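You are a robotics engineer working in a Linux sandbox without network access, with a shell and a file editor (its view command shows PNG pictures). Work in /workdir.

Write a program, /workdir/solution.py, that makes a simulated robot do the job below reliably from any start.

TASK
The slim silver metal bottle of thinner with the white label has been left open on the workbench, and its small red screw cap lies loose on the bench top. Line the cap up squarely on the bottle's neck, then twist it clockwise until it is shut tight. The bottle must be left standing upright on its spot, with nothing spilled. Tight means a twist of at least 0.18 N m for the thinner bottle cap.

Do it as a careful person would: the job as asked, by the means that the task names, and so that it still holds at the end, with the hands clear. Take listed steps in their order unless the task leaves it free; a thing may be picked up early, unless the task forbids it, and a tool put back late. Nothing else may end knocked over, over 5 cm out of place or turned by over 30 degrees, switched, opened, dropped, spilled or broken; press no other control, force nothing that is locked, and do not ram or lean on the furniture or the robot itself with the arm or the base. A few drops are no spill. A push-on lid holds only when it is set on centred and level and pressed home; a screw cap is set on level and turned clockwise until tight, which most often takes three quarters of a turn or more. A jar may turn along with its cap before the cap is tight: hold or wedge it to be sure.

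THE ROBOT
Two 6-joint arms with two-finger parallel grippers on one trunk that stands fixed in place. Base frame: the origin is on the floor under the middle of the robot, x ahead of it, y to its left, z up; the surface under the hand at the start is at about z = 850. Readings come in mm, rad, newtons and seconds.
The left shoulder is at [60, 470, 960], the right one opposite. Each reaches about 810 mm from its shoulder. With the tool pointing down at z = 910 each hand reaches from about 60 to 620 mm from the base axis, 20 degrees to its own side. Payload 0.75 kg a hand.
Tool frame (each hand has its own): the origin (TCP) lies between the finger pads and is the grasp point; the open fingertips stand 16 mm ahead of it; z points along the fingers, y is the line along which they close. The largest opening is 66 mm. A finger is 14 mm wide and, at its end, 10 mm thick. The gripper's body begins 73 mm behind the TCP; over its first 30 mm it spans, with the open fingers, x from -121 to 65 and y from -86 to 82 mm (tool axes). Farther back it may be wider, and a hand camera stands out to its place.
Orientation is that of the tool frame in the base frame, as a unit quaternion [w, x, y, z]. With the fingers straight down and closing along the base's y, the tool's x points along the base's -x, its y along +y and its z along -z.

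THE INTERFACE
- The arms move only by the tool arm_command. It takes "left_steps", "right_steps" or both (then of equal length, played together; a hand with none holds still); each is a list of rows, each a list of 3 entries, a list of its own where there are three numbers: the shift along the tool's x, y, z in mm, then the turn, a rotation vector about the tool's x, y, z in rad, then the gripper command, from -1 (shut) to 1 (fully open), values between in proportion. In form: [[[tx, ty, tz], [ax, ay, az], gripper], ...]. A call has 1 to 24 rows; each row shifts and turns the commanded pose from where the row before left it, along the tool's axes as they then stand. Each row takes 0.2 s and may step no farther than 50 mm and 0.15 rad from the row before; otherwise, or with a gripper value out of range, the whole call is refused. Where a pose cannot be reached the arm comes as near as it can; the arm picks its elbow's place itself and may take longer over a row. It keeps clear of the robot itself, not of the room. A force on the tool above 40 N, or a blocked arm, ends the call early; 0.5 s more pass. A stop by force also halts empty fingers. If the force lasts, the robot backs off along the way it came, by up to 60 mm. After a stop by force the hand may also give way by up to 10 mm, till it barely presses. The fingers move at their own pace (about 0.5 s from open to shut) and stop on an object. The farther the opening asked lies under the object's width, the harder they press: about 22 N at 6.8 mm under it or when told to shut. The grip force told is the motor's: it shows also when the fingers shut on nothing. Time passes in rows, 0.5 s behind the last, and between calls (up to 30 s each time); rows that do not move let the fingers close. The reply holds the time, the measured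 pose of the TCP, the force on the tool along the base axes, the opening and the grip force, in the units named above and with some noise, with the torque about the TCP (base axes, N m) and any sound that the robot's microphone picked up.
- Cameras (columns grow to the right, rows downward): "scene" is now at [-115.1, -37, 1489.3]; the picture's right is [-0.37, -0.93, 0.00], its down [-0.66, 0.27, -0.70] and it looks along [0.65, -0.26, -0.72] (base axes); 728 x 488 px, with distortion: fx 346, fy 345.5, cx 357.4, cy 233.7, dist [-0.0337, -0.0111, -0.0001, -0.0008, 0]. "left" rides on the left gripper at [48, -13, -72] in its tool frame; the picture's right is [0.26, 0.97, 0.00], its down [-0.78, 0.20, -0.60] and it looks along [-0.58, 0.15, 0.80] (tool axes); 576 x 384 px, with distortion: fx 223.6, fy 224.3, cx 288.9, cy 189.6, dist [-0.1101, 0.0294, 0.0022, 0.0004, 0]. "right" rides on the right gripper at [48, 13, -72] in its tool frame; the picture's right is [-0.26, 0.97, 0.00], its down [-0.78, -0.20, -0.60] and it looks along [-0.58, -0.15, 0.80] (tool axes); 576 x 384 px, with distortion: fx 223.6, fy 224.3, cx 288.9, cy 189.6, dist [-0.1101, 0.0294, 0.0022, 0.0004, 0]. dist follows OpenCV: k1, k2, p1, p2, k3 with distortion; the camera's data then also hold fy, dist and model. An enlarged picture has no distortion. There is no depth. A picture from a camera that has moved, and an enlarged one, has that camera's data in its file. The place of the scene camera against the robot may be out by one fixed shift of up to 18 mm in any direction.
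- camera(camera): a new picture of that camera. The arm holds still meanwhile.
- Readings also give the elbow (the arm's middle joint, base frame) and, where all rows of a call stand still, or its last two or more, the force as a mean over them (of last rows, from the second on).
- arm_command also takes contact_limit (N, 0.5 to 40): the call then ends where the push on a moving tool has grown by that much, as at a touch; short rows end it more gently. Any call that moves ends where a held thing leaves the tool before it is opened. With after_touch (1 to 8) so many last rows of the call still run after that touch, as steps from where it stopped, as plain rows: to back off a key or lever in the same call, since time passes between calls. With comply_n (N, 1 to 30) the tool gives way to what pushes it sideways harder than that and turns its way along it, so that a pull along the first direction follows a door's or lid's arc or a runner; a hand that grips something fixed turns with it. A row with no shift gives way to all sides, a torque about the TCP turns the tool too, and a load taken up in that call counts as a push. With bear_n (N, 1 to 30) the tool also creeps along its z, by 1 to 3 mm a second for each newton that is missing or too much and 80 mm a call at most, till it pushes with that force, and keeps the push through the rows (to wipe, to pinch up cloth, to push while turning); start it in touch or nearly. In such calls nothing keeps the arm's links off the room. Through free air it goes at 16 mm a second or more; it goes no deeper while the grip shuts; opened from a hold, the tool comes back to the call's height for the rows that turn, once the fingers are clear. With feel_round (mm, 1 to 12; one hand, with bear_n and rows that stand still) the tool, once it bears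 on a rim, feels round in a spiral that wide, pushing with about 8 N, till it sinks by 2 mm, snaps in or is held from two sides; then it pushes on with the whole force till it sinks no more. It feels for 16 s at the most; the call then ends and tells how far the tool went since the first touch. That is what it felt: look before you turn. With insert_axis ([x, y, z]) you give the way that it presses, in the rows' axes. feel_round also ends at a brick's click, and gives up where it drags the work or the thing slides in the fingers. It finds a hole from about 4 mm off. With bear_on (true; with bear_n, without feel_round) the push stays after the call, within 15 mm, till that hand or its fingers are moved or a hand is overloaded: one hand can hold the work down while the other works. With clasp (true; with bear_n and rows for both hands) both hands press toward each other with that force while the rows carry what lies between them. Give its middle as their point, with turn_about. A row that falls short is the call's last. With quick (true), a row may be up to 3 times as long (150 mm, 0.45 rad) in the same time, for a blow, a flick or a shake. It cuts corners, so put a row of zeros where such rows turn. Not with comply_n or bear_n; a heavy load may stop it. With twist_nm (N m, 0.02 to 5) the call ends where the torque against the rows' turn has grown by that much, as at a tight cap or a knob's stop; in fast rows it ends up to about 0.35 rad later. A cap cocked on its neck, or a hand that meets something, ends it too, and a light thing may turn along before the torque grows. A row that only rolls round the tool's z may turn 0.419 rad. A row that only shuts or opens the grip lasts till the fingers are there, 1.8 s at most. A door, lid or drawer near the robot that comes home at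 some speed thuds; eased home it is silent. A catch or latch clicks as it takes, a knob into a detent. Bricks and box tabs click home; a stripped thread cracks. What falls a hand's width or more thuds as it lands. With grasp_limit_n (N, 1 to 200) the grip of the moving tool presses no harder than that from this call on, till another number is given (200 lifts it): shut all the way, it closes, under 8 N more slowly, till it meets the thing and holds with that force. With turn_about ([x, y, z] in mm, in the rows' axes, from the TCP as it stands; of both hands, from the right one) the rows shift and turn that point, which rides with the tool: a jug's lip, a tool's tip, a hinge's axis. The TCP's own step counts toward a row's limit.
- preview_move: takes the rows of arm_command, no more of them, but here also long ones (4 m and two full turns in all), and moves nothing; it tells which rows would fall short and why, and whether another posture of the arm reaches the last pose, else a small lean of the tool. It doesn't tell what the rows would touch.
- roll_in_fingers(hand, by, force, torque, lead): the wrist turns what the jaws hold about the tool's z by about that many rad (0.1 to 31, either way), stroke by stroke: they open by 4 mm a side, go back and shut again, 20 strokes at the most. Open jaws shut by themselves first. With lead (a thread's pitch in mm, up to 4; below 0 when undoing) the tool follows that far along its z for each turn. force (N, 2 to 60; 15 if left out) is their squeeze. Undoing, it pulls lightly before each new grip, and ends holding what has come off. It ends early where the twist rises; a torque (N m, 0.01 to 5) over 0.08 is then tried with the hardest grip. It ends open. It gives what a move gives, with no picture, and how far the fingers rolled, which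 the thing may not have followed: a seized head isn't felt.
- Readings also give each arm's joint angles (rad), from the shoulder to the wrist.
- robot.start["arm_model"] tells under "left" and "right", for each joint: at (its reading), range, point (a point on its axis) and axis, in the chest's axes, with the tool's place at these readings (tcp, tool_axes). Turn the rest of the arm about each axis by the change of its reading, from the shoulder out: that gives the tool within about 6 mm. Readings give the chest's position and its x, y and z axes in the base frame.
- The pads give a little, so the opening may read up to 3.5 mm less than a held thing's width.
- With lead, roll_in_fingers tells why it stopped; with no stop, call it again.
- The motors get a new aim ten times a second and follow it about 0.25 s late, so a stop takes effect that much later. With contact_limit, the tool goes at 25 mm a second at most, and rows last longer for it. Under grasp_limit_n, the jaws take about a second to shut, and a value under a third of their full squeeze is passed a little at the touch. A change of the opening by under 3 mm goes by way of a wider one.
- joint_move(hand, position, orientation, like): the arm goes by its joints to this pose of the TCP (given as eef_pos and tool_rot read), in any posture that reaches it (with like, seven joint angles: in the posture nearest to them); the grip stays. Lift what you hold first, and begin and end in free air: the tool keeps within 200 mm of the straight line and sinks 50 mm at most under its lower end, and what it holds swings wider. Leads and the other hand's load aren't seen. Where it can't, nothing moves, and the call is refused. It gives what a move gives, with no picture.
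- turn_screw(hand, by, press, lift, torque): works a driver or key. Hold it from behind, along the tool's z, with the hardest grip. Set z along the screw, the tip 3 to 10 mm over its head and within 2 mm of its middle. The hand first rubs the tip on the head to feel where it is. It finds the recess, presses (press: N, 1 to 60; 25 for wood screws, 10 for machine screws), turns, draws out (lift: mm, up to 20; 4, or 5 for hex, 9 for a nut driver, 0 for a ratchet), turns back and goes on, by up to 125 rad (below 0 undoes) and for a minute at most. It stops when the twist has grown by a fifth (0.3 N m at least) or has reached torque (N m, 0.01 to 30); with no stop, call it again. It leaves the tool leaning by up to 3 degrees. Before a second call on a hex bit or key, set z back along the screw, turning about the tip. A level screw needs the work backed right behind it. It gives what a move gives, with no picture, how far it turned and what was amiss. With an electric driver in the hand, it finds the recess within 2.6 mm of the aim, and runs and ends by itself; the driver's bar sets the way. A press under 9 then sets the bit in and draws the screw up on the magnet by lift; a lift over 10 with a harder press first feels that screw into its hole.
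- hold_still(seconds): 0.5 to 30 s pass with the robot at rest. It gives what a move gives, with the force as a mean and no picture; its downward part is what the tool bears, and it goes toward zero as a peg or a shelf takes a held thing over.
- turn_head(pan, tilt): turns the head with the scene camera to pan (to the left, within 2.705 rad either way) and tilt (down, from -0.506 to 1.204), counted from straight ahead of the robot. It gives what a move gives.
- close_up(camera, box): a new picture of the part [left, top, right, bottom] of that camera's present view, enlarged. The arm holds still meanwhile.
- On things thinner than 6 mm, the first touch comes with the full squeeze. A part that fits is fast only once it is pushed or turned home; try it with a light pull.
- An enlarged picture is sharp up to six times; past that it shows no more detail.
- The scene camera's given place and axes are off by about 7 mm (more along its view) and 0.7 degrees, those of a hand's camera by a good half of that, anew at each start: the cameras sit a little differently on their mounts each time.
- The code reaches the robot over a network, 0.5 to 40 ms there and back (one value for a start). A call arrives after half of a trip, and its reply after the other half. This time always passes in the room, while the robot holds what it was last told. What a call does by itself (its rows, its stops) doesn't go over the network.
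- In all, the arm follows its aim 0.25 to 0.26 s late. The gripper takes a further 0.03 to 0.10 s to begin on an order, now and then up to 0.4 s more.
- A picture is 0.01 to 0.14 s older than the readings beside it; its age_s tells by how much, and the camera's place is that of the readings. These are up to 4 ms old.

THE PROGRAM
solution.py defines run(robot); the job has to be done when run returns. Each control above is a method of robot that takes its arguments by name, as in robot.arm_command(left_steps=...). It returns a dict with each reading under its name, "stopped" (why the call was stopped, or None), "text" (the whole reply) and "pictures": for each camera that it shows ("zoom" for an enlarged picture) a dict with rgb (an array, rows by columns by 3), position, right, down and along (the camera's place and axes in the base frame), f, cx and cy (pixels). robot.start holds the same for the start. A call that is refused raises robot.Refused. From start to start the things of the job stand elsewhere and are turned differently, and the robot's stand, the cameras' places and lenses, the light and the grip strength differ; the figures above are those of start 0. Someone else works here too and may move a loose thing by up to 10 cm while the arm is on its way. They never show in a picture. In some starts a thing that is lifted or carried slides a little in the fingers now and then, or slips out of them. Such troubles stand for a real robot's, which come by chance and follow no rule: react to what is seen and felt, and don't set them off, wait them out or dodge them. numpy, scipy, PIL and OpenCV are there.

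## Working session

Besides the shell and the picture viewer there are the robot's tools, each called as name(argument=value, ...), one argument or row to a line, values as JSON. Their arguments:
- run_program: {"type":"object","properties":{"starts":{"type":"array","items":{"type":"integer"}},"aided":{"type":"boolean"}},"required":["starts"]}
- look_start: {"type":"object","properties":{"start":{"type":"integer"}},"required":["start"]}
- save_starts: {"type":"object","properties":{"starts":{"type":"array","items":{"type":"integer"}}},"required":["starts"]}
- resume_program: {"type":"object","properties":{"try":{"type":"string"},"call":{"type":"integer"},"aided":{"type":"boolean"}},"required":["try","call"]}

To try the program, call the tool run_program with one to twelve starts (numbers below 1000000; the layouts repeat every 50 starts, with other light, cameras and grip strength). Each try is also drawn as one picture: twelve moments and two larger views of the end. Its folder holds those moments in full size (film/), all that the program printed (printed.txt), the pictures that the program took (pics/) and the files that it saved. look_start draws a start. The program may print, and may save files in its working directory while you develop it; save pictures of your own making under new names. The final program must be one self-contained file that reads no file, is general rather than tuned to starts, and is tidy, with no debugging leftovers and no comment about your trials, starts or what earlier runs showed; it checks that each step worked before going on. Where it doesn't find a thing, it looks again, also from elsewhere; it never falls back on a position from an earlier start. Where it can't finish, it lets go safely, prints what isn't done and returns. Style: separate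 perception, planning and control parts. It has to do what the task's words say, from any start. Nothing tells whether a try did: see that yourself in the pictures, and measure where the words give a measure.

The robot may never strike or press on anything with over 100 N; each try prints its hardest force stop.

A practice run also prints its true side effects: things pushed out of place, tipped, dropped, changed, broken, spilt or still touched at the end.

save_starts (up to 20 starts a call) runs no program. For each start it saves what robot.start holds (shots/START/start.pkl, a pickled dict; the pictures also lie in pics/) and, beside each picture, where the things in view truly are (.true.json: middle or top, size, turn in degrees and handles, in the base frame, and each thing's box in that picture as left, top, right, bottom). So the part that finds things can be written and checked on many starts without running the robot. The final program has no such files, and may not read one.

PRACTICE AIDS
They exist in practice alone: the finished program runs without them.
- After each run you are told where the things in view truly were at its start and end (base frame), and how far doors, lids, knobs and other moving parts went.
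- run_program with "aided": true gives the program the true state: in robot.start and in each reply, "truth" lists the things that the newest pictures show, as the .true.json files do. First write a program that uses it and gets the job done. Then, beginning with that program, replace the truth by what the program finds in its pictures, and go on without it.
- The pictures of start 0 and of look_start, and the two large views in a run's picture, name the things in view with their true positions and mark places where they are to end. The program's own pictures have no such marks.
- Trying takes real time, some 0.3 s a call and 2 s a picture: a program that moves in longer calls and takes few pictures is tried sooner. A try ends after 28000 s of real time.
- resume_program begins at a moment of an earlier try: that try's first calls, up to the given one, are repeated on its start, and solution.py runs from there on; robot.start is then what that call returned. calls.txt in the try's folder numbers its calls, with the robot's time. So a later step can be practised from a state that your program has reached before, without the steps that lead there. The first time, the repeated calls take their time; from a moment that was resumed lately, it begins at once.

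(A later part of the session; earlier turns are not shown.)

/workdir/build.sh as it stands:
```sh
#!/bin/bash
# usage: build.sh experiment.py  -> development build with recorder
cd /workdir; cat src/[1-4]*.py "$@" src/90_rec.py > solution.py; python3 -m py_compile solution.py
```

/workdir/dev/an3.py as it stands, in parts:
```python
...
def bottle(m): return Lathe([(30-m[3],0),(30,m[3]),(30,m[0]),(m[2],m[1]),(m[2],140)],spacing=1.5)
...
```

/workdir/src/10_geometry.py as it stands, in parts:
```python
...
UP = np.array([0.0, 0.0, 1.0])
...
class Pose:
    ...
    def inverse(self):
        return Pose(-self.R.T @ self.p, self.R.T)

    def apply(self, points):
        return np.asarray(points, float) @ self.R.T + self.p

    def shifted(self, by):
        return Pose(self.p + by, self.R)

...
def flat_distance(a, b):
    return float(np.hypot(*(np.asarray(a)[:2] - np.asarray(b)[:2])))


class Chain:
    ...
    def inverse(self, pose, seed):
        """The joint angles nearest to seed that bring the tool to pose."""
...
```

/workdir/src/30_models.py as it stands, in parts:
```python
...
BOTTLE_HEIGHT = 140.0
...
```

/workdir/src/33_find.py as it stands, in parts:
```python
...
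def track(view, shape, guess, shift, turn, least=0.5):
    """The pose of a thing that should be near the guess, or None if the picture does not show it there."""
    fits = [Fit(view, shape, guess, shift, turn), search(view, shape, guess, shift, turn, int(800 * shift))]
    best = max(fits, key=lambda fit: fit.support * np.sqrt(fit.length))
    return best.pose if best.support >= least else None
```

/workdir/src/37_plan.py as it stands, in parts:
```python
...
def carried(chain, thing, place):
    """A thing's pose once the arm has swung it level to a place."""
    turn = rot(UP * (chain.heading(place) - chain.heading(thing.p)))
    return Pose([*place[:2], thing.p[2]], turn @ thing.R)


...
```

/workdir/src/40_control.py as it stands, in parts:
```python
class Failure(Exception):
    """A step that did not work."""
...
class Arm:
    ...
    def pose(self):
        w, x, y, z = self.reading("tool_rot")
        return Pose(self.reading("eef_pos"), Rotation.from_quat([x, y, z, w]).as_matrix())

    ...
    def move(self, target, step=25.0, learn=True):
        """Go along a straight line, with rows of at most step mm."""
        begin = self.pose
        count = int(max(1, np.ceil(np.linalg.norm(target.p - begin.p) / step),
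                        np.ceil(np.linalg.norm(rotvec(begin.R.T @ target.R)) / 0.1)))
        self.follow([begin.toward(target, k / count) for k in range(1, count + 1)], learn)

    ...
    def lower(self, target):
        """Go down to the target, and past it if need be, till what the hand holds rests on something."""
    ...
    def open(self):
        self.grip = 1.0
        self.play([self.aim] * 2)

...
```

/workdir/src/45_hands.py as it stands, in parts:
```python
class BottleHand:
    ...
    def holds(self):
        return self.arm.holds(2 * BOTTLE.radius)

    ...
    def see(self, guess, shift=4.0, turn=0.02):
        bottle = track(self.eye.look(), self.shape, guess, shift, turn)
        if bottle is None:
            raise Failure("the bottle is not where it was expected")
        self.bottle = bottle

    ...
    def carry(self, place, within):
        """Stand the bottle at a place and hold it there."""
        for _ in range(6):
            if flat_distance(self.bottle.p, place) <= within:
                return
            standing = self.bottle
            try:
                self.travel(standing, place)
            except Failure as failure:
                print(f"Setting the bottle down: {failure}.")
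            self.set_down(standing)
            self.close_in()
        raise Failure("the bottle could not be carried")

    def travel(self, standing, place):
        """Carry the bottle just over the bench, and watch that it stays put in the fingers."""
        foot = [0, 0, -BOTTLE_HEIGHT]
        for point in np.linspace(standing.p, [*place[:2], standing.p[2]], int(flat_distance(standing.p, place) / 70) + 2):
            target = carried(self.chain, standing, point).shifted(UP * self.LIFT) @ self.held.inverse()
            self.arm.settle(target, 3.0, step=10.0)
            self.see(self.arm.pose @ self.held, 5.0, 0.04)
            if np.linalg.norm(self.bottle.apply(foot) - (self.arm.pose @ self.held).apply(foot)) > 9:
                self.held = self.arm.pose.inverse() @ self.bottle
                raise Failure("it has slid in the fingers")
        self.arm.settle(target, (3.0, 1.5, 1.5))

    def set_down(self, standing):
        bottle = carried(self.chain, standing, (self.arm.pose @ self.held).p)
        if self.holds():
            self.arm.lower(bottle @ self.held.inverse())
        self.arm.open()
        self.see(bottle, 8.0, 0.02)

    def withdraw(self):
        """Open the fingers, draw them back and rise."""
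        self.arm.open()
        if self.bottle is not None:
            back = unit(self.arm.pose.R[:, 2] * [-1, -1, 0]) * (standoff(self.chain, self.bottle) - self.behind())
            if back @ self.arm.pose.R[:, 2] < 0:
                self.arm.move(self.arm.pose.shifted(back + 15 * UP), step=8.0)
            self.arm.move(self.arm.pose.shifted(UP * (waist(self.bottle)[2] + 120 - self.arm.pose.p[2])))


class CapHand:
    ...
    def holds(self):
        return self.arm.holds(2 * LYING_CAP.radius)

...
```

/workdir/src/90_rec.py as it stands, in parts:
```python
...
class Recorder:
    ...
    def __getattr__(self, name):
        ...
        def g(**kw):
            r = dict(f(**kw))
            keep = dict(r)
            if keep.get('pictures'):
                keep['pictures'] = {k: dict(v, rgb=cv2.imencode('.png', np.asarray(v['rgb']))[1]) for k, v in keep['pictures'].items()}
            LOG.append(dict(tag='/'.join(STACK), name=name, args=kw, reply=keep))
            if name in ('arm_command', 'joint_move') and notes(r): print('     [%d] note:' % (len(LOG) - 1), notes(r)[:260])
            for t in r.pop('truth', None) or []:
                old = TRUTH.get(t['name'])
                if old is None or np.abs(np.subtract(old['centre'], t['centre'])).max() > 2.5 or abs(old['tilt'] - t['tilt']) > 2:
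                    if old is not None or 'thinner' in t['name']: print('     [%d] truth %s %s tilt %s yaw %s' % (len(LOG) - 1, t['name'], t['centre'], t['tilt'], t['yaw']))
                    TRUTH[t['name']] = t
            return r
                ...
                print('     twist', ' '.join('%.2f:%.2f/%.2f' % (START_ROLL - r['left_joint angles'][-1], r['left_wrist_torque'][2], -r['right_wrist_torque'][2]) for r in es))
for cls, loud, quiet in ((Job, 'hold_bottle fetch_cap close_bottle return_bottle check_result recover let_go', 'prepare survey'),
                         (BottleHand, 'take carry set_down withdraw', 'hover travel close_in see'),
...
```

run_program(
  starts=[0,3],
  aided=true,
)

```text
start 0: the program crashed; ended at 6 s after 3 calls; force stops 0; side effects: none; picture: runs/016_start0/film.png
truly, at the start (base frame, mm): thinner bottle middle [402.0, -71.0, 920.0], turned -44.0 degrees; thinner bottle cap middle [300.0, 70.0, 856.0], turned -90.0 degrees; blue servo middle [525.0, 215.0, 863.0], turned -55.0 degrees; plywood wing rib middle [515.0, -349.0, 851.0], turned -82.0 degrees
truly, at the end (base frame, mm): thinner bottle middle [402.0, -71.0, 920.0], turned -44.0 degrees; plywood wing rib middle [515.0, -349.0, 851.0], turned -82.0 degrees; thinner bottle cap middle [300.0, 70.0, 856.0], turned -90.0 degrees; plywood wing rib middle [525.0, 388.0, 851.0], turned -102.0 degrees; blue servo middle [525.0, 215.0, 863.0], turned -55.0 degrees; bench scale tare button middle [598.0, -379.0, 869.0], slid to -0.0 (shut 0.0, open 2.0)
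truly, parts that move: bench scale tare button slides from 0 (shut) to 2 (open) mm: -0 at the start, -0 to -0 on the way, -0 at the end
     [1] truth thinner bottle [402.0, -71.0, 920.0] tilt 0 yaw -44.0
     [1] truth thinner bottle cap [300.0, 70.0, 856.0] tilt 0 yaw -90.0
     [1] truth plywood wing rib [515.0, -349.0, 851.0] tilt 0 yaw -82.0
     [2] truth plywood wing rib [525.0, 388.0, 851.0] tilt 0 yaw -102.0
     [3] truth plywood wing rib [515.0, -349.0, 851.0] tilt 0 yaw -82.0
     [3] truth plywood wing rib [525.0, 388.0, 851.0] tilt 0 yaw -102.0
calls 4 sim 6 real 8 cpu 2
Traceback (most recent call last):
  File "solution.py", line 1199, in run
    _run(rec)
    ~~~~^^^^^
  File "solution.py", line 1118, in run
    job.do()
    ~~~~~~^^
  File "solution.py", line 980, in do
    self.persist(step)
    ~~~~~~~~~~~~^^^^^^
  File "solution.py", line 987, in persist
    return step()
  File "solution.py", line 999, in prepare
    eye.arm.roll_to(roll)
    ~~~~~~~~~~~~~~~^^^^^^
  File "solution.py", line 673, in roll_to
    self.follow([Pose(begin.p, begin.R @ rot(-UP * turn)) for turn in turns])
    ~~~~~~~~~~~^^^^^^^^^^^^^^^^^^^^^^^^^^^^^^^^^^^^^^^^^^^^^^^^^^^^^^^^^^^^^^
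  File "solution.py", line 633, in follow
    self.play(poses)
    ~~~~~~~~~^^^^^^^
  File "solution.py", line 619, in play
    reply = self.rig.call("arm_command", **{f"{self.side}_steps": rows})
  File "solution.py", line 565, in call
    reply = getattr(self.robot, name)(**arguments)
  File "solution.py", line 1149, in g
    if old is None or np.abs(np.subtract(old['centre'], t['centre'])).max() > 2.5 or abs(old['tilt'] - t['tilt']) > 2:
                                                                                         ~~~^^^^^^^^
KeyError: 'tilt'

start 3: the program crashed; ended at 5 s after 2 calls; force stops 0; side effects: none; picture: runs/016_start3/film.png
truly, at the start (base frame, mm): thinner bottle middle [334.0, -126.0, 920.0], turned 17.0 degrees; thinner bottle cap middle [300.0, 70.0, 856.0], turned -90.0 degrees; blue servo middle [525.0, 215.0, 863.0], turned -55.0 degrees; plywood wing rib middle [516.0, -349.0, 851.0], turned -82.0 degrees; plywood panel middle [655.0, 80.0, 856.0], turned -90.0 degrees; bench scale tare button middle [598.0, -379.0, 869.0], slid to -0.0 (shut 0.0, open 2.0)
truly, at the end (base frame, mm): thinner bottle middle [334.0, -126.0, 920.0], turned 17.0 degrees; plywood wing rib middle [516.0, -349.0, 851.0], turned -82.0 degrees; thinner bottle cap middle [300.0, 70.0, 856.0], turned -90.0 degrees; plywood wing rib middle [525.0, 388.0, 851.0], turned -102.0 degrees; blue servo middle [525.0, 215.0, 863.0], turned -55.0 degrees; bench scale tare button middle [598.0, -379.0, 869.0], slid to -0.0 (shut 0.0, open 2.0)
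truly, parts that move: bench scale tare button slides from 0 (shut) to 2 (open) mm: -0 at the start, -0 to -0 on the way, -0 at the end
     [1] truth thinner bottle [334.0, -126.0, 920.0] tilt 0 yaw 17.0
     [1] truth thinner bottle cap [300.0, 70.0, 856.0] tilt 0 yaw -90.0
     [1] truth plywood wing rib [525.0, 388.0, 851.0] tilt 0 yaw -102.0
     [2] truth plywood wing rib [516.0, -349.0, 851.0] tilt 0 yaw -82.0
     [2] truth plywood wing rib [525.0, 388.0, 851.0] tilt 0 yaw -102.0
calls 3 sim 5 real 7 cpu 2
Traceback (most recent call last):
  File "solution.py", line 1199, in run
    _run(rec)
    ~~~~^^^^^
  File "solution.py", line 1118, in run
    job.do()
    ~~~~~~^^
  File "solution.py", line 980, in do
    self.persist(step)
    ~~~~~~~~~~~~^^^^^^
  File "solution.py", line 987, in persist
    return step()
  File "solution.py", line 995, in prepare
    self.rig.right.move(Pose(self.RIGHT_PARK, DOWNWARD))
    ~~~~~~~~~~~~~~~~~~~^^^^^^^^^^^^^^^^^^^^^^^^^^^^^^^^^
  File "solution.py", line 644, in move
    self.follow([begin.toward(target, k / count) for k in range(1, count + 1)], learn)
    ~~~~~~~~~~~^^^^^^^^^^^^^^^^^^^^^^^^^^^^^^^^^^^^^^^^^^^^^^^^^^^^^^^^^^^^^^^^^^^^^^^
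  File "solution.py", line 633, in follow
    self.play(poses)
    ~~~~~~~~~^^^^^^^
  File "solution.py", line 619, in play
    reply = self.rig.call("arm_command", **{f"{self.side}_steps": rows})
  File "solution.py", line 565, in call
    reply = getattr(self.robot, name)(**arguments)
  File "solution.py", line 1149, in g
    if old is None or np.abs(np.subtract(old['centre'], t['centre'])).max() > 2.5 or abs(old['tilt'] - t['tilt']) > 2:
                                                                                         ~~~^^^^^^^^
KeyError: 'tilt'
```

```bash
cd /workdir; sed -i "s/for t in r.pop('truth', None) or \[\]:/for t in [t for t in r.pop('truth', None) or [] if 'thinner' in t['name'] or 'servo' in t['name']]:/" src/90_rec.py; ./build.sh src/50_job.py; wc -l src/*
```

```text
  117 src/10_geometry.py
   71 src/20_view.py
  165 src/25_fit.py
   39 src/30_models.py
   55 src/33_find.py
  102 src/37_plan.py
  174 src/40_control.py
  237 src/45_hands.py
  162 src/50_job.py
   80 src/90_rec.py
 1202 total
```

run_program(
  starts=[0,3],
  aided=true,
)

```text
start 0: the program crashed; ended at 26 s after 10 calls; force stops 0; side effects: none; picture: runs/017_start0/film.png
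truly, at the start (base frame, mm): thinner bottle middle [402.0, -71.0, 920.0], turned -44.0 degrees; thinner bottle cap middle [300.0, 70.0, 856.0], turned -90.0 degrees; blue servo middle [525.0, 215.0, 863.0], turned -55.0 degrees; plywood wing rib middle [515.0, -349.0, 851.0], turned -82.0 degrees
truly, at the end (base frame, mm): thinner bottle middle [402.0, -71.0, 920.0], turned -44.0 degrees; thinner bottle cap middle [300.0, 70.0, 856.0], turned -90.0 degrees; plywood wing rib middle [515.0, -349.0, 851.0], turned -82.0 degrees; spruce block middle [655.0, -120.0, 859.0], turned -90.0 degrees; bench scale tare button middle [598.0, -379.0, 869.0], slid to -0.0 (shut 0.0, open 2.0); plywood wing rib middle [525.0, 388.0, 851.0], turned -102.0 degrees; blue servo's arm middle [531.0, 206.0, 878.0], turned to -0.0 degrees (shut -90.0, open 90.0); blue servo middle [525.0, 215.0, 863.0], turned -55.0 degrees; bench scale middle [690.0, -335.0, 859.0], turned -97.0 degrees; plywood panel middle [655.0, 80.0, 856.0], turned -90.0 degrees
truly, parts that move: bench scale tare button slides from 0 (shut) to 2 (open) mm: -0 at the start, -0 to -0 on the way, -0 at the end; blue servo's arm turns from -90 (shut) to 90 (open) degrees: -0 at the start, -0 to -0 on the way, -0 at the end
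     [1] truth thinner bottle [402.0, -71.0, 920.0] tilt 0 yaw -44.0
     [1] truth thinner bottle cap [300.0, 70.0, 856.0] tilt 0 yaw -90.0
     [9] find OPEN_BOTTLE [412.4 -73.7 992.1] sup 0.81
calls 11 sim 26 real 54 cpu 17
Traceback (most recent call last):
  File "solution.py", line 1199, in run
    _run(rec)
    ~~~~^^^^^
  File "solution.py", line 1118, in run
    job.do()
    ~~~~~~^^
  File "solution.py", line 980, in do
    self.persist(step)
    ~~~~~~~~~~~~^^^^^^
  File "solution.py", line 987, in persist
    return step()
  File "solution.py", line 1062, in close_bottle
    self.hold_bottle()
    ~~~~~~~~~~~~~~~~^^
  File "solution.py", line 1027, in hold_bottle
    self.holder.hover(bottle)
    ~~~~~~~~~~~~~~~~~^^^^^^^^
  File "solution.py", line 752, in hover
    self.arm.swing_to(bottle_grip(self.chain, bottle, standoff(self.chain, bottle), 120))
    ~~~~~~~~~~~~~~~~~^^^^^^^^^^^^^^^^^^^^^^^^^^^^^^^^^^^^^^^^^^^^^^^^^^^^^^^^^^^^^^^^^^^^
  File "solution.py", line 682, in swing_to
    reply = self.rig.call("joint_move", hand=self.side, position=target.p.tolist(), orientation=[w, x, y, z],
  File "solution.py", line 565, in call
    reply = getattr(self.robot, name)(**arguments)
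  File "solution.py", line 1149, in g
    if old is None or np.abs(np.subtract(old['centre'], t['centre'])).max() > 2.5 or abs(old['tilt'] - t['tilt']) > 2:
                                                                                         ~~~^^^^^^^^
KeyError: 'tilt'

start 3: the program crashed; ended at 26 s after 10 calls; force stops 0; side effects: none; picture: runs/017_start3/film.png
truly, at the start (base frame, mm): thinner bottle middle [334.0, -126.0, 920.0], turned 17.0 degrees; thinner bottle cap middle [300.0, 70.0, 856.0], turned -90.0 degrees; blue servo middle [525.0, 215.0, 863.0], turned -55.0 degrees; plywood wing rib middle [516.0, -349.0, 851.0], turned -82.0 degrees; plywood panel middle [655.0, 80.0, 856.0], turned -90.0 degrees; bench scale tare button middle [598.0, -379.0, 869.0], slid to -0.0 (shut 0.0, open 2.0)
truly, at the end (base frame, mm): thinner bottle middle [334.0, -126.0, 920.0], turned 17.0 degrees; plywood wing rib middle [516.0, -349.0, 851.0], turned -82.0 degrees; thinner bottle cap middle [300.0, 70.0, 856.0], turned -90.0 degrees; plywood wing rib middle [525.0, 388.0, 851.0], turned -102.0 degrees; blue servo's arm middle [531.0, 206.0, 878.0], turned to -0.0 degrees (shut -90.0, open 90.0); blue servo middle [525.0, 215.0, 863.0], turned -55.0 degrees; bench scale tare button middle [598.0, -379.0, 869.0], slid to -0.0 (shut 0.0, open 2.0); spruce block middle [655.0, -120.0, 859.0], turned -90.0 degrees
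truly, parts that move: bench scale tare button slides from 0 (shut) to 2 (open) mm: -0 at the start, -0 to -0 on the way, -0 at the end; blue servo's arm turns from -90 (shut) to 90 (open) degrees: -0 at the start, -0 to -0 on the way, -0 at the end
     [1] truth thinner bottle [334.0, -126.0, 920.0] tilt 0 yaw 17.0
     [1] truth thinner bottle cap [300.0, 70.0, 856.0] tilt 0 yaw -90.0
     [9] find OPEN_BOTTLE [ 330.7 -149.   992.2] sup 0.85
calls 11 sim 26 real 59 cpu 17
Traceback (most recent call last):
  File "solution.py", line 1199, in run
    _run(rec)
    ~~~~^^^^^
  File "solution.py", line 1118, in run
    job.do()
    ~~~~~~^^
  File "solution.py", line 980, in do
    self.persist(step)
    ~~~~~~~~~~~~^^^^^^
  File "solution.py", line 987, in persist
    return step()
  File "solution.py", line 1062, in close_bottle
    self.hold_bottle()
    ~~~~~~~~~~~~~~~~^^
  File "solution.py", line 1027, in hold_bottle
    self.holder.hover(bottle)
    ~~~~~~~~~~~~~~~~~^^^^^^^^
  File "solution.py", line 752, in hover
    self.arm.swing_to(bottle_grip(self.chain, bottle, standoff(self.chain, bottle), 120))
    ~~~~~~~~~~~~~~~~~^^^^^^^^^^^^^^^^^^^^^^^^^^^^^^^^^^^^^^^^^^^^^^^^^^^^^^^^^^^^^^^^^^^^
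  File "solution.py", line 682, in swing_to
    reply = self.rig.call("joint_move", hand=self.side, position=target.p.tolist(), orientation=[w, x, y, z],
  File "solution.py", line 565, in call
    reply = getattr(self.robot, name)(**arguments)
  File "solution.py", line 1149, in g
    if old is None or np.abs(np.subtract(old['centre'], t['centre'])).max() > 2.5 or abs(old['tilt'] - t['tilt']) > 2:
                                                                                         ~~~^^^^^^^^
KeyError: 'tilt'
```

```bash
cd /workdir; python3 - <<'E'
p='src/90_rec.py'; s=open(p).read()
s=s.replace("if 'thinner' in t['name'] or 'servo' in t['name']]","if t['name'] in ('thinner bottle', 'thinner bottle cap', 'blue servo')]")
s=s.replace("for cls, loud, quiet in","    setattr(cls, name, g)\nfor cls, loud, quiet in")
open(p,'w').write(s)
E
./build.sh src/50_job.py
```

```text
(no output)
```

run_program(
  starts=[0,3],
  aided=true,
)

```text
start 0: the program ran to its end; ended at 218 s after 178 calls; force stops 0; side effects: none; picture: runs/018_start0/film.png
truly, at the start (base frame, mm): thinner bottle middle [402.0, -71.0, 920.0], turned -44.0 degrees; thinner bottle cap middle [300.0, 70.0, 856.0], turned -90.0 degrees; blue servo middle [525.0, 215.0, 863.0], turned -55.0 degrees; plywood wing rib middle [515.0, -349.0, 851.0], turned -82.0 degrees
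truly, at the end (base frame, mm): thinner bottle middle [405.0, -72.0, 920.0], turned -45.0 degrees; thinner bottle cap middle [405.0, -72.0, 996.0], turned 0.0 degrees; plywood wing rib middle [515.0, -349.0, 851.0], turned -82.0 degrees; spruce block middle [655.0, -120.0, 859.0], turned -90.0 degrees; plywood wing rib middle [525.0, 388.0, 851.0], turned -102.0 degrees; blue servo's arm middle [531.0, 206.0, 878.0], turned to -0.0 degrees (shut -90.0, open 90.0); bench scale tare button middle [598.0, -379.0, 869.0], slid to -0.0 (shut 0.0, open 2.0); blue servo middle [525.0, 215.0, 863.0], turned -55.0 degrees; plywood panel middle [655.0, 80.0, 856.0], turned -90.0 degrees; bench scale middle [690.0, -335.0, 859.0], turned -97.0 degrees
truly, parts that move: bench scale tare button slides from 0 (shut) to 2 (open) mm: -0 at the start, -0 to -0 on the way, -0 at the end; blue servo's arm turns from -90 (shut) to 90 (open) degrees: -0 at the start, -0 to -0 on the way, -0 at the end; top drawer slides from 0 (shut) to 380 (open) mm: 0 at the start, 0 to 0 on the way, 0 at the end
0.06/0.10 4.39:0.23/0.17 4.42:0.22/0.17 4.46:0.29/0.25 4.50:0.28/0.27 4.54:0.35/0.26 4.58:0.39/0.26
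     [142] LIFTED_CAP sup 0.93 len 412 p [ 359.1   82.5 1001.7] tilt [ 1.  -2.3] d [ 0.1 -0.5  0.4]
     held [0.8 0.4 3.9] [-0.4  0.1]
[143 t=176] return_bottle
[144 t=178] return_bottle/park
[149 t=188] return_bottle/hold_bottle
     [149] CLOSED_BOTTLE sup 0.73 len 673 p [336.3  83.4 991.5] tilt [-5.9  2. ] d [-0.3 -0.2  0. ]
[150 t=188] return_bottle/carry
     [150] truth thinner bottle [354.0, 76.0, 935.0] tilt 0 yaw -33.0
     [150] truth thinner bottle cap [354.0, 76.0, 1011.0] tilt 0 yaw 13.0
     [151] truth thinner bottle [354.0, 76.0, 938.0] tilt 0 yaw -32.0
     [151] truth thinner bottle cap [353.0, 76.0, 1015.0] tilt 0 yaw 13.0
     [152] CLOSED_BOTTLE sup 0.73 len 671 p [ 336.    83.3 1009.6] tilt [-6.2  1.9] d [-0.1 -0.3  0.1]
     [153] truth thinner bottle [370.0, 28.0, 938.0] tilt 0 yaw -36.0
     [153] truth thinner bottle cap [370.0, 28.0, 1015.0] tilt 0 yaw 10.0
     [154] CLOSED_BOTTLE sup 0.74 len 671 p [ 353.    36.  1009.8] tilt [-5.9  2.3] d [ 0.1 -0.1 -0.2]
     [155] truth thinner bottle [387.0, -21.0, 940.0] tilt 1 yaw -40.0
     [155] truth thinner bottle cap [386.0, -21.0, 1016.0] tilt 1 yaw 5.0
     [156] CLOSED_BOTTLE sup 0.78 len 676 p [ 369.7  -11.6 1011.5] tilt [-6.   2.7] d [-0.3 -0.3  0.2]
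     [157] truth thinner bottle [402.0, -72.0, 940.0] tilt 1 yaw -45.0
     [157] truth thinner bottle cap [401.0, -73.0, 1016.0] tilt 1 yaw 1.0
     [158] CLOSED_BOTTLE sup 0.76 len 672 p [ 385.8  -62.4 1012. ] tilt [-5.9  3. ] d [-0.5 -0.   0.6]
[159 t=198] return_bottle/carry/set_down
     [159] truth thinner bottle [402.0, -73.0, 921.0] tilt 0 yaw -45.0
     [159] truth thinner bottle cap [401.0, -73.0, 998.0] tilt 0 yaw 1.0
     [163] truth thinner bottle cap [404.0, -72.0, 996.0] tilt 0 yaw 1.0
     lower 5 calls, rests [1.6 0.8 0.7]
     [165] CLOSED_BOTTLE sup 0.72 len 705 p [389.1 -62.2 992. ] tilt [-5.   3.1] d [2.8 0.2 0.5]
     [169] CLOSED_BOTTLE sup 0.74 len 708 p [389.1 -61.9 992. ] tilt [-5.   3.2] d [-0.   0.3  0. ]
     [171] truth thinner bottle [405.0, -73.0, 920.0] tilt 0 yaw -45.0
     shut right 59.6 21.8
     [172] CLOSED_BOTTLE sup 0.76 len 686 p [389.8 -62.3 992.6] tilt [-4.9  3.1] d [ 0.7 -0.4  0.5]
[173 t=211] return_bottle/withdraw
[176 t=217] check_result
     [178] find CLOSED_BOTTLE [417.2 -75.3 991.4] sup 0.82
Done: the cap is tight and the bottle stands on its spot.
calls 179 sim 218 real 541 cpu 86

start 3: the program ran to its end; ended at 242 s after 197 calls; force stops 0; side effects: none; picture: runs/018_start3/film.png
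truly, at the start (base frame, mm): thinner bottle middle [334.0, -126.0, 920.0], turned 17.0 degrees; thinner bottle cap middle [300.0, 70.0, 856.0], turned -90.0 degrees; blue servo middle [525.0, 215.0, 863.0], turned -55.0 degrees; plywood wing rib middle [516.0, -349.0, 851.0], turned -82.0 degrees; plywood panel middle [655.0, 80.0, 856.0], turned -90.0 degrees; bench scale tare button middle [598.0, -379.0, 869.0], slid to -0.0 (shut 0.0, open 2.0)
truly, at the end (base frame, mm): thinner bottle middle [337.0, -125.0, 920.0], turned 23.0 degrees; thinner bottle cap middle [337.0, -125.0, 996.0], turned 0.0 degrees; plywood wing rib middle [516.0, -349.0, 851.0], turned -82.0 degrees; plywood wing rib middle [525.0, 388.0, 851.0], turned -102.0 degrees; blue servo's arm middle [531.0, 206.0, 878.0], turned to -0.0 degrees (shut -90.0, open 90.0); blue servo middle [525.0, 215.0, 863.0], turned -55.0 degrees; bench scale tare button middle [598.0, -379.0, 869.0], slid to -0.0 (shut 0.0, open 2.0); spruce block middle [655.0, -120.0, 859.0], turned -90.0 degrees
truly, parts that move: bench scale tare button slides from 0 (shut) to 2 (open) mm: -0 at the start, -0 to -0 on the way, -0 at the end; blue servo's arm turns from -90 (shut) to 90 (open) degrees: -0 at the start, -0 to -0 on the way, -0 at the end; top drawer slides from 0 (shut) to 380 (open) mm: 0 at the start, 0 to 0 on the way, 0 at the end
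144] truth thinner bottle [327.0, -2.0, 921.0] tilt 1 yaw 32.0
     [144] truth thinner bottle cap [328.0, -3.0, 997.0] tilt 1 yaw 8.0
     settle right 12 calls, miss [-5.   1.4  0.6] within 3.0
     [156] CLOSED_BOTTLE sup 0.40 len 652 p [ 329.8   18.9 1006.4] tilt [-3.4  0.6] d [14.3 12.   0.9]
Setting the bottle down: the bottle is not where it was expected.
[157 t=200] return_bottle/carry/set_down
     lower 2 calls, rests [ 0.7  1.4 22.6]
     [160] CLOSED_BOTTLE sup 0.75 len 645 p [318.2  10.9 982.3] tilt [-1.   2.2] d [ 2.6  4.  -0.5]
     [166] CLOSED_BOTTLE sup 0.73 len 702 p [319.9  10.4 982.6] tilt [-1.   2.3] d [ 1.7 -0.5  0.3]
     shut right 58.1 32.3
     [169] CLOSED_BOTTLE sup 0.72 len 660 p [319.5  10.4 982.4] tilt [-1.1  2.3] d [-0.4  0.  -0.2]
     [170] truth thinner bottle [328.0, -4.0, 934.0] tilt 1 yaw 32.0
     [170] truth thinner bottle cap [329.0, -3.0, 1010.0] tilt 1 yaw 9.0
     [173] CLOSED_BOTTLE sup 0.77 len 664 p [319.6   9.8 998. ] tilt [-1.1  2.6] d [-0.1 -0.2  0.2]
     [174] truth thinner bottle [331.0, -65.0, 935.0] tilt 0 yaw 28.0
     [174] truth thinner bottle cap [332.0, -65.0, 1012.0] tilt 0 yaw 5.0
     [175] truth thinner bottle [332.0, -65.0, 939.0] tilt 0 yaw 28.0
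     [175] truth thinner bottle cap [332.0, -65.0, 1016.0] tilt 0 yaw 5.0
     [176] CLOSED_BOTTLE sup 0.79 len 665 p [ 324.6  -50.2 1001.7] tilt [-1.2  2.2] d [0.5 0.  0.5]
     [177] truth thinner bottle [334.0, -125.0, 940.0] tilt 0 yaw 23.0
     [177] truth thinner bottle cap [334.0, -125.0, 1016.0] tilt 0 yaw 0.0
     [178] CLOSED_BOTTLE sup 0.78 len 663 p [ 327.5 -110.1 1002.2] tilt [-0.9  2. ] d [0.2 0.2 0.3]
[179 t=221] return_bottle/carry/set_down
     [179] truth thinner bottle [334.0, -127.0, 920.0] tilt 1 yaw 23.0
     [179] truth thinner bottle cap [335.0, -126.0, 997.0] tilt 1 yaw 0.0
     lower 5 calls, rests [ 1.5  0.9 -0.3]
     [185] CLOSED_BOTTLE sup 0.78 len 697 p [ 329.6 -109.4  982.3] tilt [-0.3  2.1] d [ 2.4  0.9 -0.1]
     [188] CLOSED_BOTTLE sup 0.75 len 710 p [ 329.6 -109.5  980.7] tilt [-0.2  2.4] d [-0.  -0.1 -1.6]
     [190] truth thinner bottle [337.0, -125.0, 920.0] tilt 0 yaw 23.0
     shut right 58.2 32.4
     [191] CLOSED_BOTTLE sup 0.76 len 678 p [ 330.4 -110.1  982.5] tilt [-0.3  2.1] d [ 0.8 -0.6  1.8]
[192 t=233] return_bottle/withdraw
[195 t=240] check_result
     [197] find CLOSED_BOTTLE [ 334.6 -148.6  991.8] sup 0.88
Done: the cap is tight and the bottle stands on its spot.
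calls 198 sim 241 real 600 cpu 88
```

```bash
cd /workdir; cat runs/018_start3/printed.txt | cut -c1-420
```

```text
     [1] truth thinner bottle [334.0, -126.0, 920.0] tilt 0 yaw 17.0
     [1] truth thinner bottle cap [300.0, 70.0, 856.0] tilt 0 yaw -90.0
     calibrate right 0.99 [-3.5  1.1 -2.8] [ 0.4 -0.2 -1.1]
     calibrate left 0.99 [-4.9  6.1 -1.2] [-1.2 -1.1  2.1]
[7 t=10] close_bottle
[7 t=10] close_bottle/hold_bottle
     [9] find OPEN_BOTTLE [ 330.8 -149.   992.2] sup 0.85
     [13] find OPEN_BOTTLE [ 331.  -149.   992.1] sup 0.86
[14 t=28] close_bottle/hold_bottle/take
     [15] BOTTLE sup 0.68 len 257 p [ 323.1 -113.3  977.7] tilt [-0.7  0.9] d [ -7.7  35.7 -14.6]
     [17] BOTTLE sup 0.73 len 400 p [ 323.8 -107.1  977.6] tilt [0.1 1.2] d [ 0.7  6.2 -0.1]
     [21] BOTTLE sup 0.70 len 561 p [ 327.5 -106.   984.5] tilt [1.  2.9] d [3.7 1.2 6.9]
     [23] BOTTLE sup 0.74 len 584 p [ 327.8 -108.6  982.1] tilt [0.3 2.3] d [ 0.3 -2.6 -2.3]
     [26] BOTTLE sup 0.80 len 626 p [ 326.9 -110.8  983.4] tilt [-0.4  1.6] d [-0.8 -2.2  1.3]
     [28] BOTTLE sup 0.74 len 655 p [ 328.  -110.5  982.2] tilt [-0.3  2.1] d [ 1.1  0.3 -1.2]
     shut right 58.9 32.1
     [31] BOTTLE sup 0.71 len 630 p [ 327.3 -110.5  982.2] tilt [-0.4  2.2] d [-0.7 -0.  -0. ]
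[32 t=63] close_bottle/fetch_cap
     [34] find LYING_CAP [297.2  46.5 861.8] sup 0.98
[35 t=65] close_bottle/fetch_cap/spot_cap
     [37] find LYING_CAP [291.2  64.8 862.8] sup 0.85
[39 t=77] close_bottle/fetch_cap/pick
     [41] LYING_CAP sup 0.95 len 455 p [297.2  72.1 862. ] tilt [2.6 0.9] d [ 5.9  7.3 -0.8]
     [48] LYING_CAP sup 0.96 len 624 p [298.9  72.1 863.5] tilt [3.  1.1] d [1.7 0.1 1.5]
     [52] LYING_CAP sup 0.95 len 655 p [299.4  72.4 863.5] tilt [2.7 1. ] d [0.5 0.3 0. ]
     shut left 31.5 32.3
     [57] truth thinner bottle cap [300.0, 70.0, 883.0] tilt 0 yaw -90.0
     [59] LIFTED_CAP sup 0.95 len 410 p [299.2  72.4 890.5] tilt [2.8 0.7] d [-0.1 -0.2  0.3]
     held [0.7 0.3 5.7] [ 0.5 -0.1]
[60 t=95] close_bottle/wait_at
     [60] truth thinner bottle cap [313.0, 258.0, 890.0] tilt 1 yaw -72.0
     [62] LIFTED_CAP sup 0.96 len 404 p [311.4 258.8 896.4] tilt [1.7 2.9] d [-0.   0.7 -0.4]
     held [0.1 0.  6. ] [0.1 0.1]
[63 t=98] close_bottle/carry
     [63] truth thinner bottle [333.0, -126.0, 934.0] tilt 0 yaw 17.0
     [65] BOTTLE sup 0.73 len 629 p [ 327.4 -110.8  998.7] tilt [-0.   2.6] d [-0.1 -0.2  0. ]
     [66] truth thinner bottle [328.0, -66.0, 936.0] tilt 1 yaw 22.0
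     [67] BOTTLE sup 0.74 len 625 p [320.9 -51.1 998.4] tilt [-0.3  2.3] d [-0.3 -0.3  0.3]
     [68] truth thinner bottle [325.0, -6.0, 936.0] tilt 1 yaw 25.0
     [69] BOTTLE sup 0.73 len 628 p [316.7   7.1 998.6] tilt [-0.7  2.1] d [-0.5 -0.6 -0.2]
     [70] truth thinner bottle [320.0, 52.0, 936.0] tilt 1 yaw 29.0
     [71] BOTTLE sup 0.71 len 628 p [311.4  64.9 998.1] tilt [-0.6  2.2] d [ 0.  -0.7 -0.2]
[72 t=112] close_bottle/carry/set_down
     [72] truth thinner bottle [320.0, 53.0, 924.0] tilt 1 yaw 29.0
     [73] truth thinner bottle [320.0, 53.0, 920.0] tilt 1 yaw 29.0
     lower 5 calls, rests [-0.8  1.1  0.4]
     [78] BOTTLE sup 0.64 len 661 p [309.9  66.  982.5] tilt [-1.2  2.3] d [-1.5  0.4  0.3]
     [80] BOTTLE sup 0.62 len 657 p [310.   65.8 982.5] tilt [-1.2  2.4] d [ 0.1 -0.2  0. ]
     shut right 59.0 32.1
     [83] BOTTLE sup 0.63 len 631 p [310.2  65.6 982.2] tilt [-1.2  2.3] d [ 0.3 -0.2 -0.3]
[84 t=127] close_bottle/wait_at
     [85] LIFTED_CAP sup 0.96 len 408 p [310.5 260.  897.9] tilt [1.6 3.1] d [-0.1 -0.4  0.2]
     held [0.4 0.3 5.8] [-0.   0.1]
[86 t=127] close_bottle/seat
     [86] truth thinner bottle cap [312.0, 260.0, 911.0] tilt 1 yaw -72.0
     [87] truth thinner bottle cap [313.0, 262.0, 1038.0] tilt 1 yaw -74.0
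     [89] truth thinner bottle cap [312.0, 89.0, 1037.0] tilt 1 yaw -92.0
     [91] LIFTED_CAP sup 0.99 len 235 p [ 311.5   91.5 1044.4] tilt [2.7 0.8] d [ 0.3 -0.5 -8.3]
     held [ 0.8 -0.4 14.1] [ 0.  -0.2]
     [91] OPEN_BOTTLE sup 0.80 len 869 p [317.3  52.9 991.5] tilt [2.8 1.6] d [  7.1 -12.7  -0. ]
     [92] truth thinner bottle cap [317.0, 76.0, 1025.0] tilt 0 yaw -92.0
     [94] LIFTED_CAP sup 0.95 len 319 p [ 316.1   78.7 1032.1] tilt [2.  2.2] d [-0.2  0.4  0.4]
     held [ 0.4 -0.2 13.7] [-0.6  0.1]
     [94] OPEN_BOTTLE sup 0.85 len 904 p [318.1  53.  991.6] tilt [2.9 1.5] d [0.8 0.1 0.1]
     [95] truth thinner bottle cap [317.0, 75.0, 1012.0] tilt 1 yaw -92.0
     [97] LIFTED_CAP sup 0.93 len 329 p [ 315.5   78.3 1019. ] tilt [2.6 1.6] d [-0.7  0.6 -0.9]
     held [-0.3  0.4 14.6] [-0.7  0.1]
     [97] OPEN_BOTTLE sup 0.87 len 943 p [318.1  53.7 990.9] tilt [2.9 1.2] d [ 0.   0.7 -0.7]
     [98] truth thinner bottle cap [321.0, 50.0, 1006.0] tilt 1 yaw -92.0
     [101] LIFTED_CAP sup 0.92 len 448 p [ 319.1   53.7 1012.9] tilt [3.4 0.8] d [ 0.5 -0.4  0. ]
     held [ 0.2 -0.  14.6] [-0.6 -0.2]
     [102] truth thinner bottle cap [321.0, 51.0, 1000.0] tilt 1 yaw -92.0
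[104 t=147] close_bottle/twist
     [117] truth thinner bottle cap [320.0, 52.0, 997.0] tilt 0 yaw 108.0
     twist 0.22:0.06/0.06 0.41:0.07/0.11 0.61:0.08/0.14 0.81:0.07/0.18 1.02:0.07/0.15 1.21:0.09/0.13 1.41:0.06/0.19 1.61:0.04/0.13 1.82:0.03/0.16 2.02:0.03/0.13 2.22:0.10/0.12 2.42:0.06/0.09 2.62:0.05/0.05 2.82:0.06/0.09 3.02:0.12/0.04 3.22:0.06/0.07 3.42:0.13/0.09 3.62:0.12/0.10 3.82:0.05/0.02 4.02:0.08/0.04 4.22:0.10/0.03 4.41:0.22/0.10 4.45:0.28/0.20 4.49:0.28/0.21 4.53:0.36/0.28 4.57:0.37/0.37 4.60:0.38/0.33
     [132] LIFTED_CAP sup 0.94 len 444 p [ 319.9   53.6 1004.5] tilt [1.7 1.3] d [ 0.3 -0.6  1.1]
     held [ 0.2  0.7 13.4] [-1.6 -0.5]
[133 t=173] return_bottle
[134 t=175] return_bottle/park
[139 t=185] return_bottle/hold_bottle
     [139] CLOSED_BOTTLE sup 0.73 len 671 p [310.6  64.2 982.8] tilt [-1.3  2.2] d [-0.4 -0.1  0.5]
[140 t=185] return_bottle/carry
     [140] truth thinner bottle [320.0, 51.0, 932.0] tilt 1 yaw 30.0
     [140] truth thinner bottle cap [320.0, 52.0, 1008.0] tilt 1 yaw 6.0
     [141] truth thinner bottle [320.0, 52.0, 935.0] tilt 0 yaw 30.0
     [141] truth thinner bottle cap [320.0, 52.0, 1012.0] tilt 0 yaw 6.0
     [142] truth thinner bottle [322.0, 51.0, 939.0] tilt 0 yaw 29.0
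     [142] truth thinner bottle cap [322.0, 51.0, 1015.0] tilt 0 yaw 6.0
     [143] CLOSED_BOTTLE sup 0.76 len 670 p [ 311.4   63.2 1001.1] tilt [-1.8  2.1] d [-0.8 -0.3  0.5]
     [144] truth thinner bottle [327.0, -2.0, 921.0] tilt 1 yaw 32.0
     [144] truth thinner bottle cap [328.0, -3.0, 997.0] tilt 1 yaw 8.0
     settle right 12 calls, miss [-5.   1.4  0.6] within 3.0
     [156] CLOSED_BOTTLE sup 0.40 len 652 p [ 329.8   18.9 1006.4] tilt [-3.4  0.6] d [14.3 12.   0.9]
Setting the bottle down: the bottle is not where it was expected.
[157 t=200] return_bottle/carry/set_down
     lower 2 calls, rests [ 0.7  1.4 22.6]
     [160] CLOSED_BOTTLE sup 0.75 len 645 p [318.2  10.9 982.3] tilt [-1.   2.2] d [ 2.6  4.  -0.5]
     [166] CLOSED_BOTTLE sup 0.73 len 702 p [319.9  10.4 982.6] tilt [-1.   2.3] d [ 1.7 -0.5  0.3]
     shut right 58.1 32.3
     [169] CLOSED_BOTTLE sup 0.72 len 660 p [319.5  10.4 982.4] tilt [-1.1  2.3] d [-0.4  0.  -0.2]
     [170] truth thinner bottle [328.0, -4.0, 934.0] tilt 1 yaw 32.0
     [170] truth thinner bottle cap [329.0, -3.0, 1010.0] tilt 1 yaw 9.0
     [173] CLOSED_BOTTLE sup 0.77 len 664 p [319.6   9.8 998. ] tilt [-1.1  2.6] d [-0.1 -0.2  0.2]
     [174] truth thinner bottle [331.0, -65.0, 935.0] tilt 0 yaw 28.0
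     [174] truth thinner bottle cap [332.0, -65.0, 1012.0] tilt 0 yaw 5.0
     [175] truth thinner bottle [332.0, -65.0, 939.0] tilt 0 yaw 28.0
     [175] truth thinner bottle cap [332.0, -65.0, 1016.0] tilt 0 yaw 5.0
     [176] CLOSED_BOTTLE sup 0.79 len 665 p [ 324.6  -50.2 1001.7] tilt [-1.2  2.2] d [0.5 0.  0.5]
     [177] truth thinner bottle [334.0, -125.0, 940.0] tilt 0 yaw 23.0
     [177] truth thinner bottle cap [334.0, -125.0, 1016.0] tilt 0 yaw 0.0
     [178] CLOSED_BOTTLE sup 0.78 len 663 p [ 327.5 -110.1 1002.2] tilt [-0.9  2. ] d [0.2 0.2 0.3]
[179 t=221] return_bottle/carry/set_down
     [179] truth thinner bottle [334.0, -127.0, 920.0] tilt 1 yaw 23.0
     [179] truth thinner bottle cap [335.0, -126.0, 997.0] tilt 1 yaw 0.0
     lower 5 calls, rests [ 1.5  0.9 -0.3]
     [185] CLOSED_BOTTLE sup 0.78 len 697 p [ 329.6 -109.4  982.3] tilt [-0.3  2.1] d [ 2.4  0.9 -0.1]
     [188] CLOSED_BOTTLE sup 0.75 len 710 p [ 329.6 -109.5  980.7] tilt [-0.2  2.4] d [-0.  -0.1 -1.6]
     [190] truth thinner bottle [337.0, -125.0, 920.0] tilt 0 yaw 23.0
     shut right 58.2 32.4
     [191] CLOSED_BOTTLE sup 0.76 len 678 p [ 330.4 -110.1  982.5] tilt [-0.3  2.1] d [ 0.8 -0.6  1.8]
[192 t=233] return_bottle/withdraw
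[195 t=240] check_result
     [197] find CLOSED_BOTTLE [ 334.6 -148.6  991.8] sup 0.88
Done: the cap is tight and the bottle stands on its spot.
calls 198 sim 241 real 600 cpu 88
```

View /workdir/runs/018_start3/film.png

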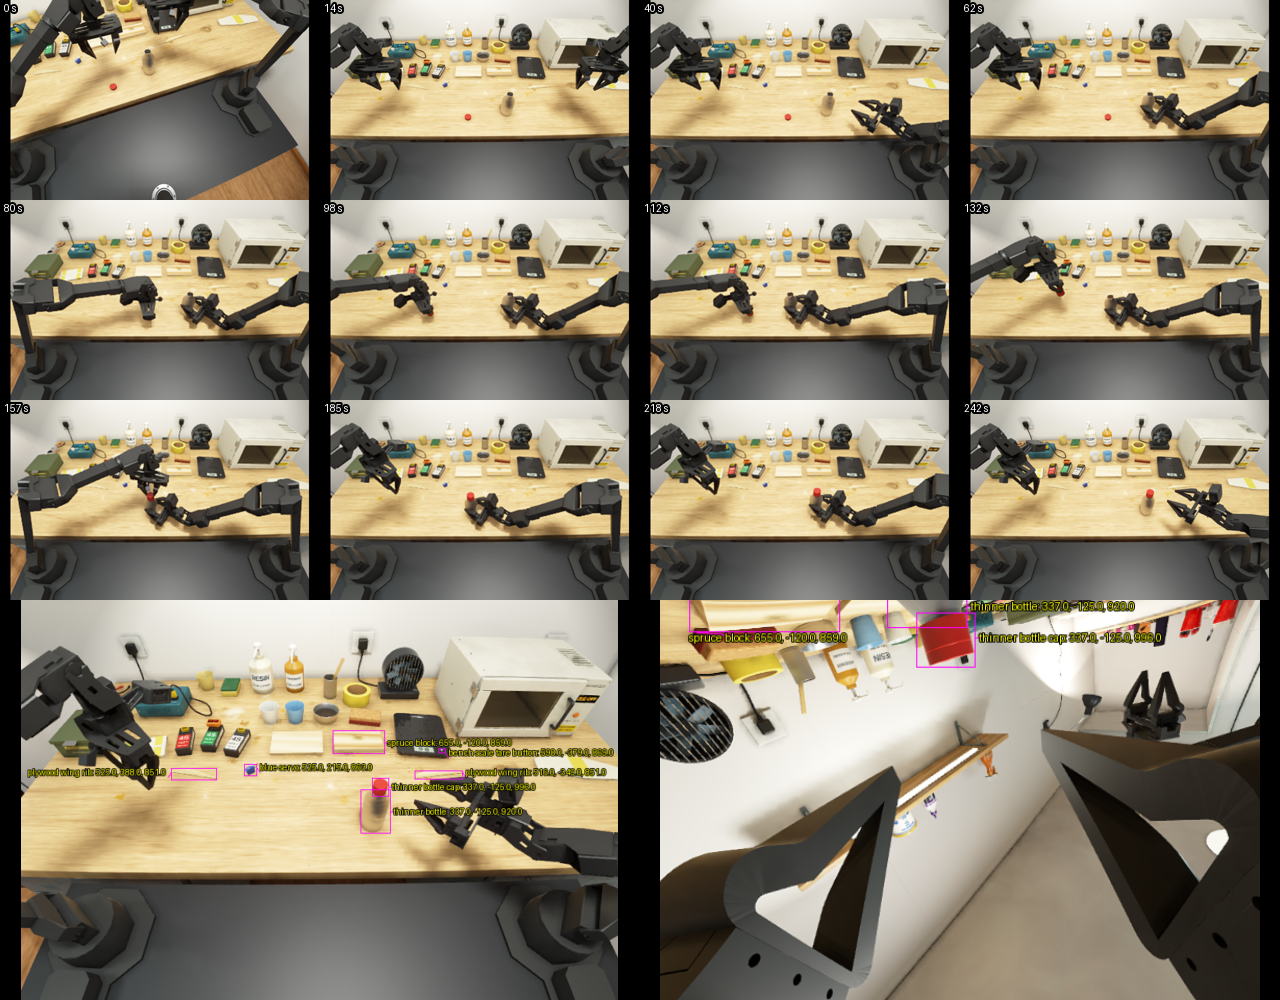

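```bash
cd /workdir; python3 - <<'E'
p='src/45_hands.py'; s=open(p).read()
old=s[s.index("        foot = [0, 0, -BOTTLE_HEIGHT]"):s.index("    def set_down")]
s=s.replace(old,'''        foot, count = [0, 0, -BOTTLE_HEIGHT], int(flat_distance(standing.p, place) / 70) + 2
        for point in np.linspace(standing.p, [*place[:2], standing.p[2]], count):
            self.arm.move(carried(self.chain, standing, point).shifted(UP * self.LIFT) @ self.held.inverse(), step=10.0)
            expected = self.arm.pose @ self.held
            self.see(expected, (4.0, 4.0, 10.0), 0.04)
            if np.linalg.norm(self.bottle.apply(foot) - expected.apply(foot)) > 9:
                self.held = self.arm.pose.inverse() @ self.bottle
                raise Failure("it has slid in the fingers")

''')
old=s[s.index("    def set_down"):s.index("    def withdraw")]
s=s.replace(old,'''    def set_down(self, bottle):
        if self.holds():
            self.arm.lower(bottle @ self.held.inverse())
        self.arm.open()
        self.see(bottle, 8.0, 0.02)

''')
s=s.replace('''                self.travel(standing, place)
            except Failure as failure:
                print(f"Setting the bottle down: {failure}.")
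            self.set_down(standing)
''','''                self.travel(standing, place)
                reached = place
            except Failure as failure:
                print(f"Setting the bottle down: {failure}.")
                reached = (self.arm.pose @ self.held).p
            self.set_down(carried(self.chain, standing, reached))
''')
open(p,'w').write(s)
p='src/33_find.py'; s=open(p).read()
s=s.replace("int(800 * shift)","int(800 * np.max(shift))")
open(p,'w').write(s)
E
./build.sh src/50_job.py
```

```text
(no output)
```

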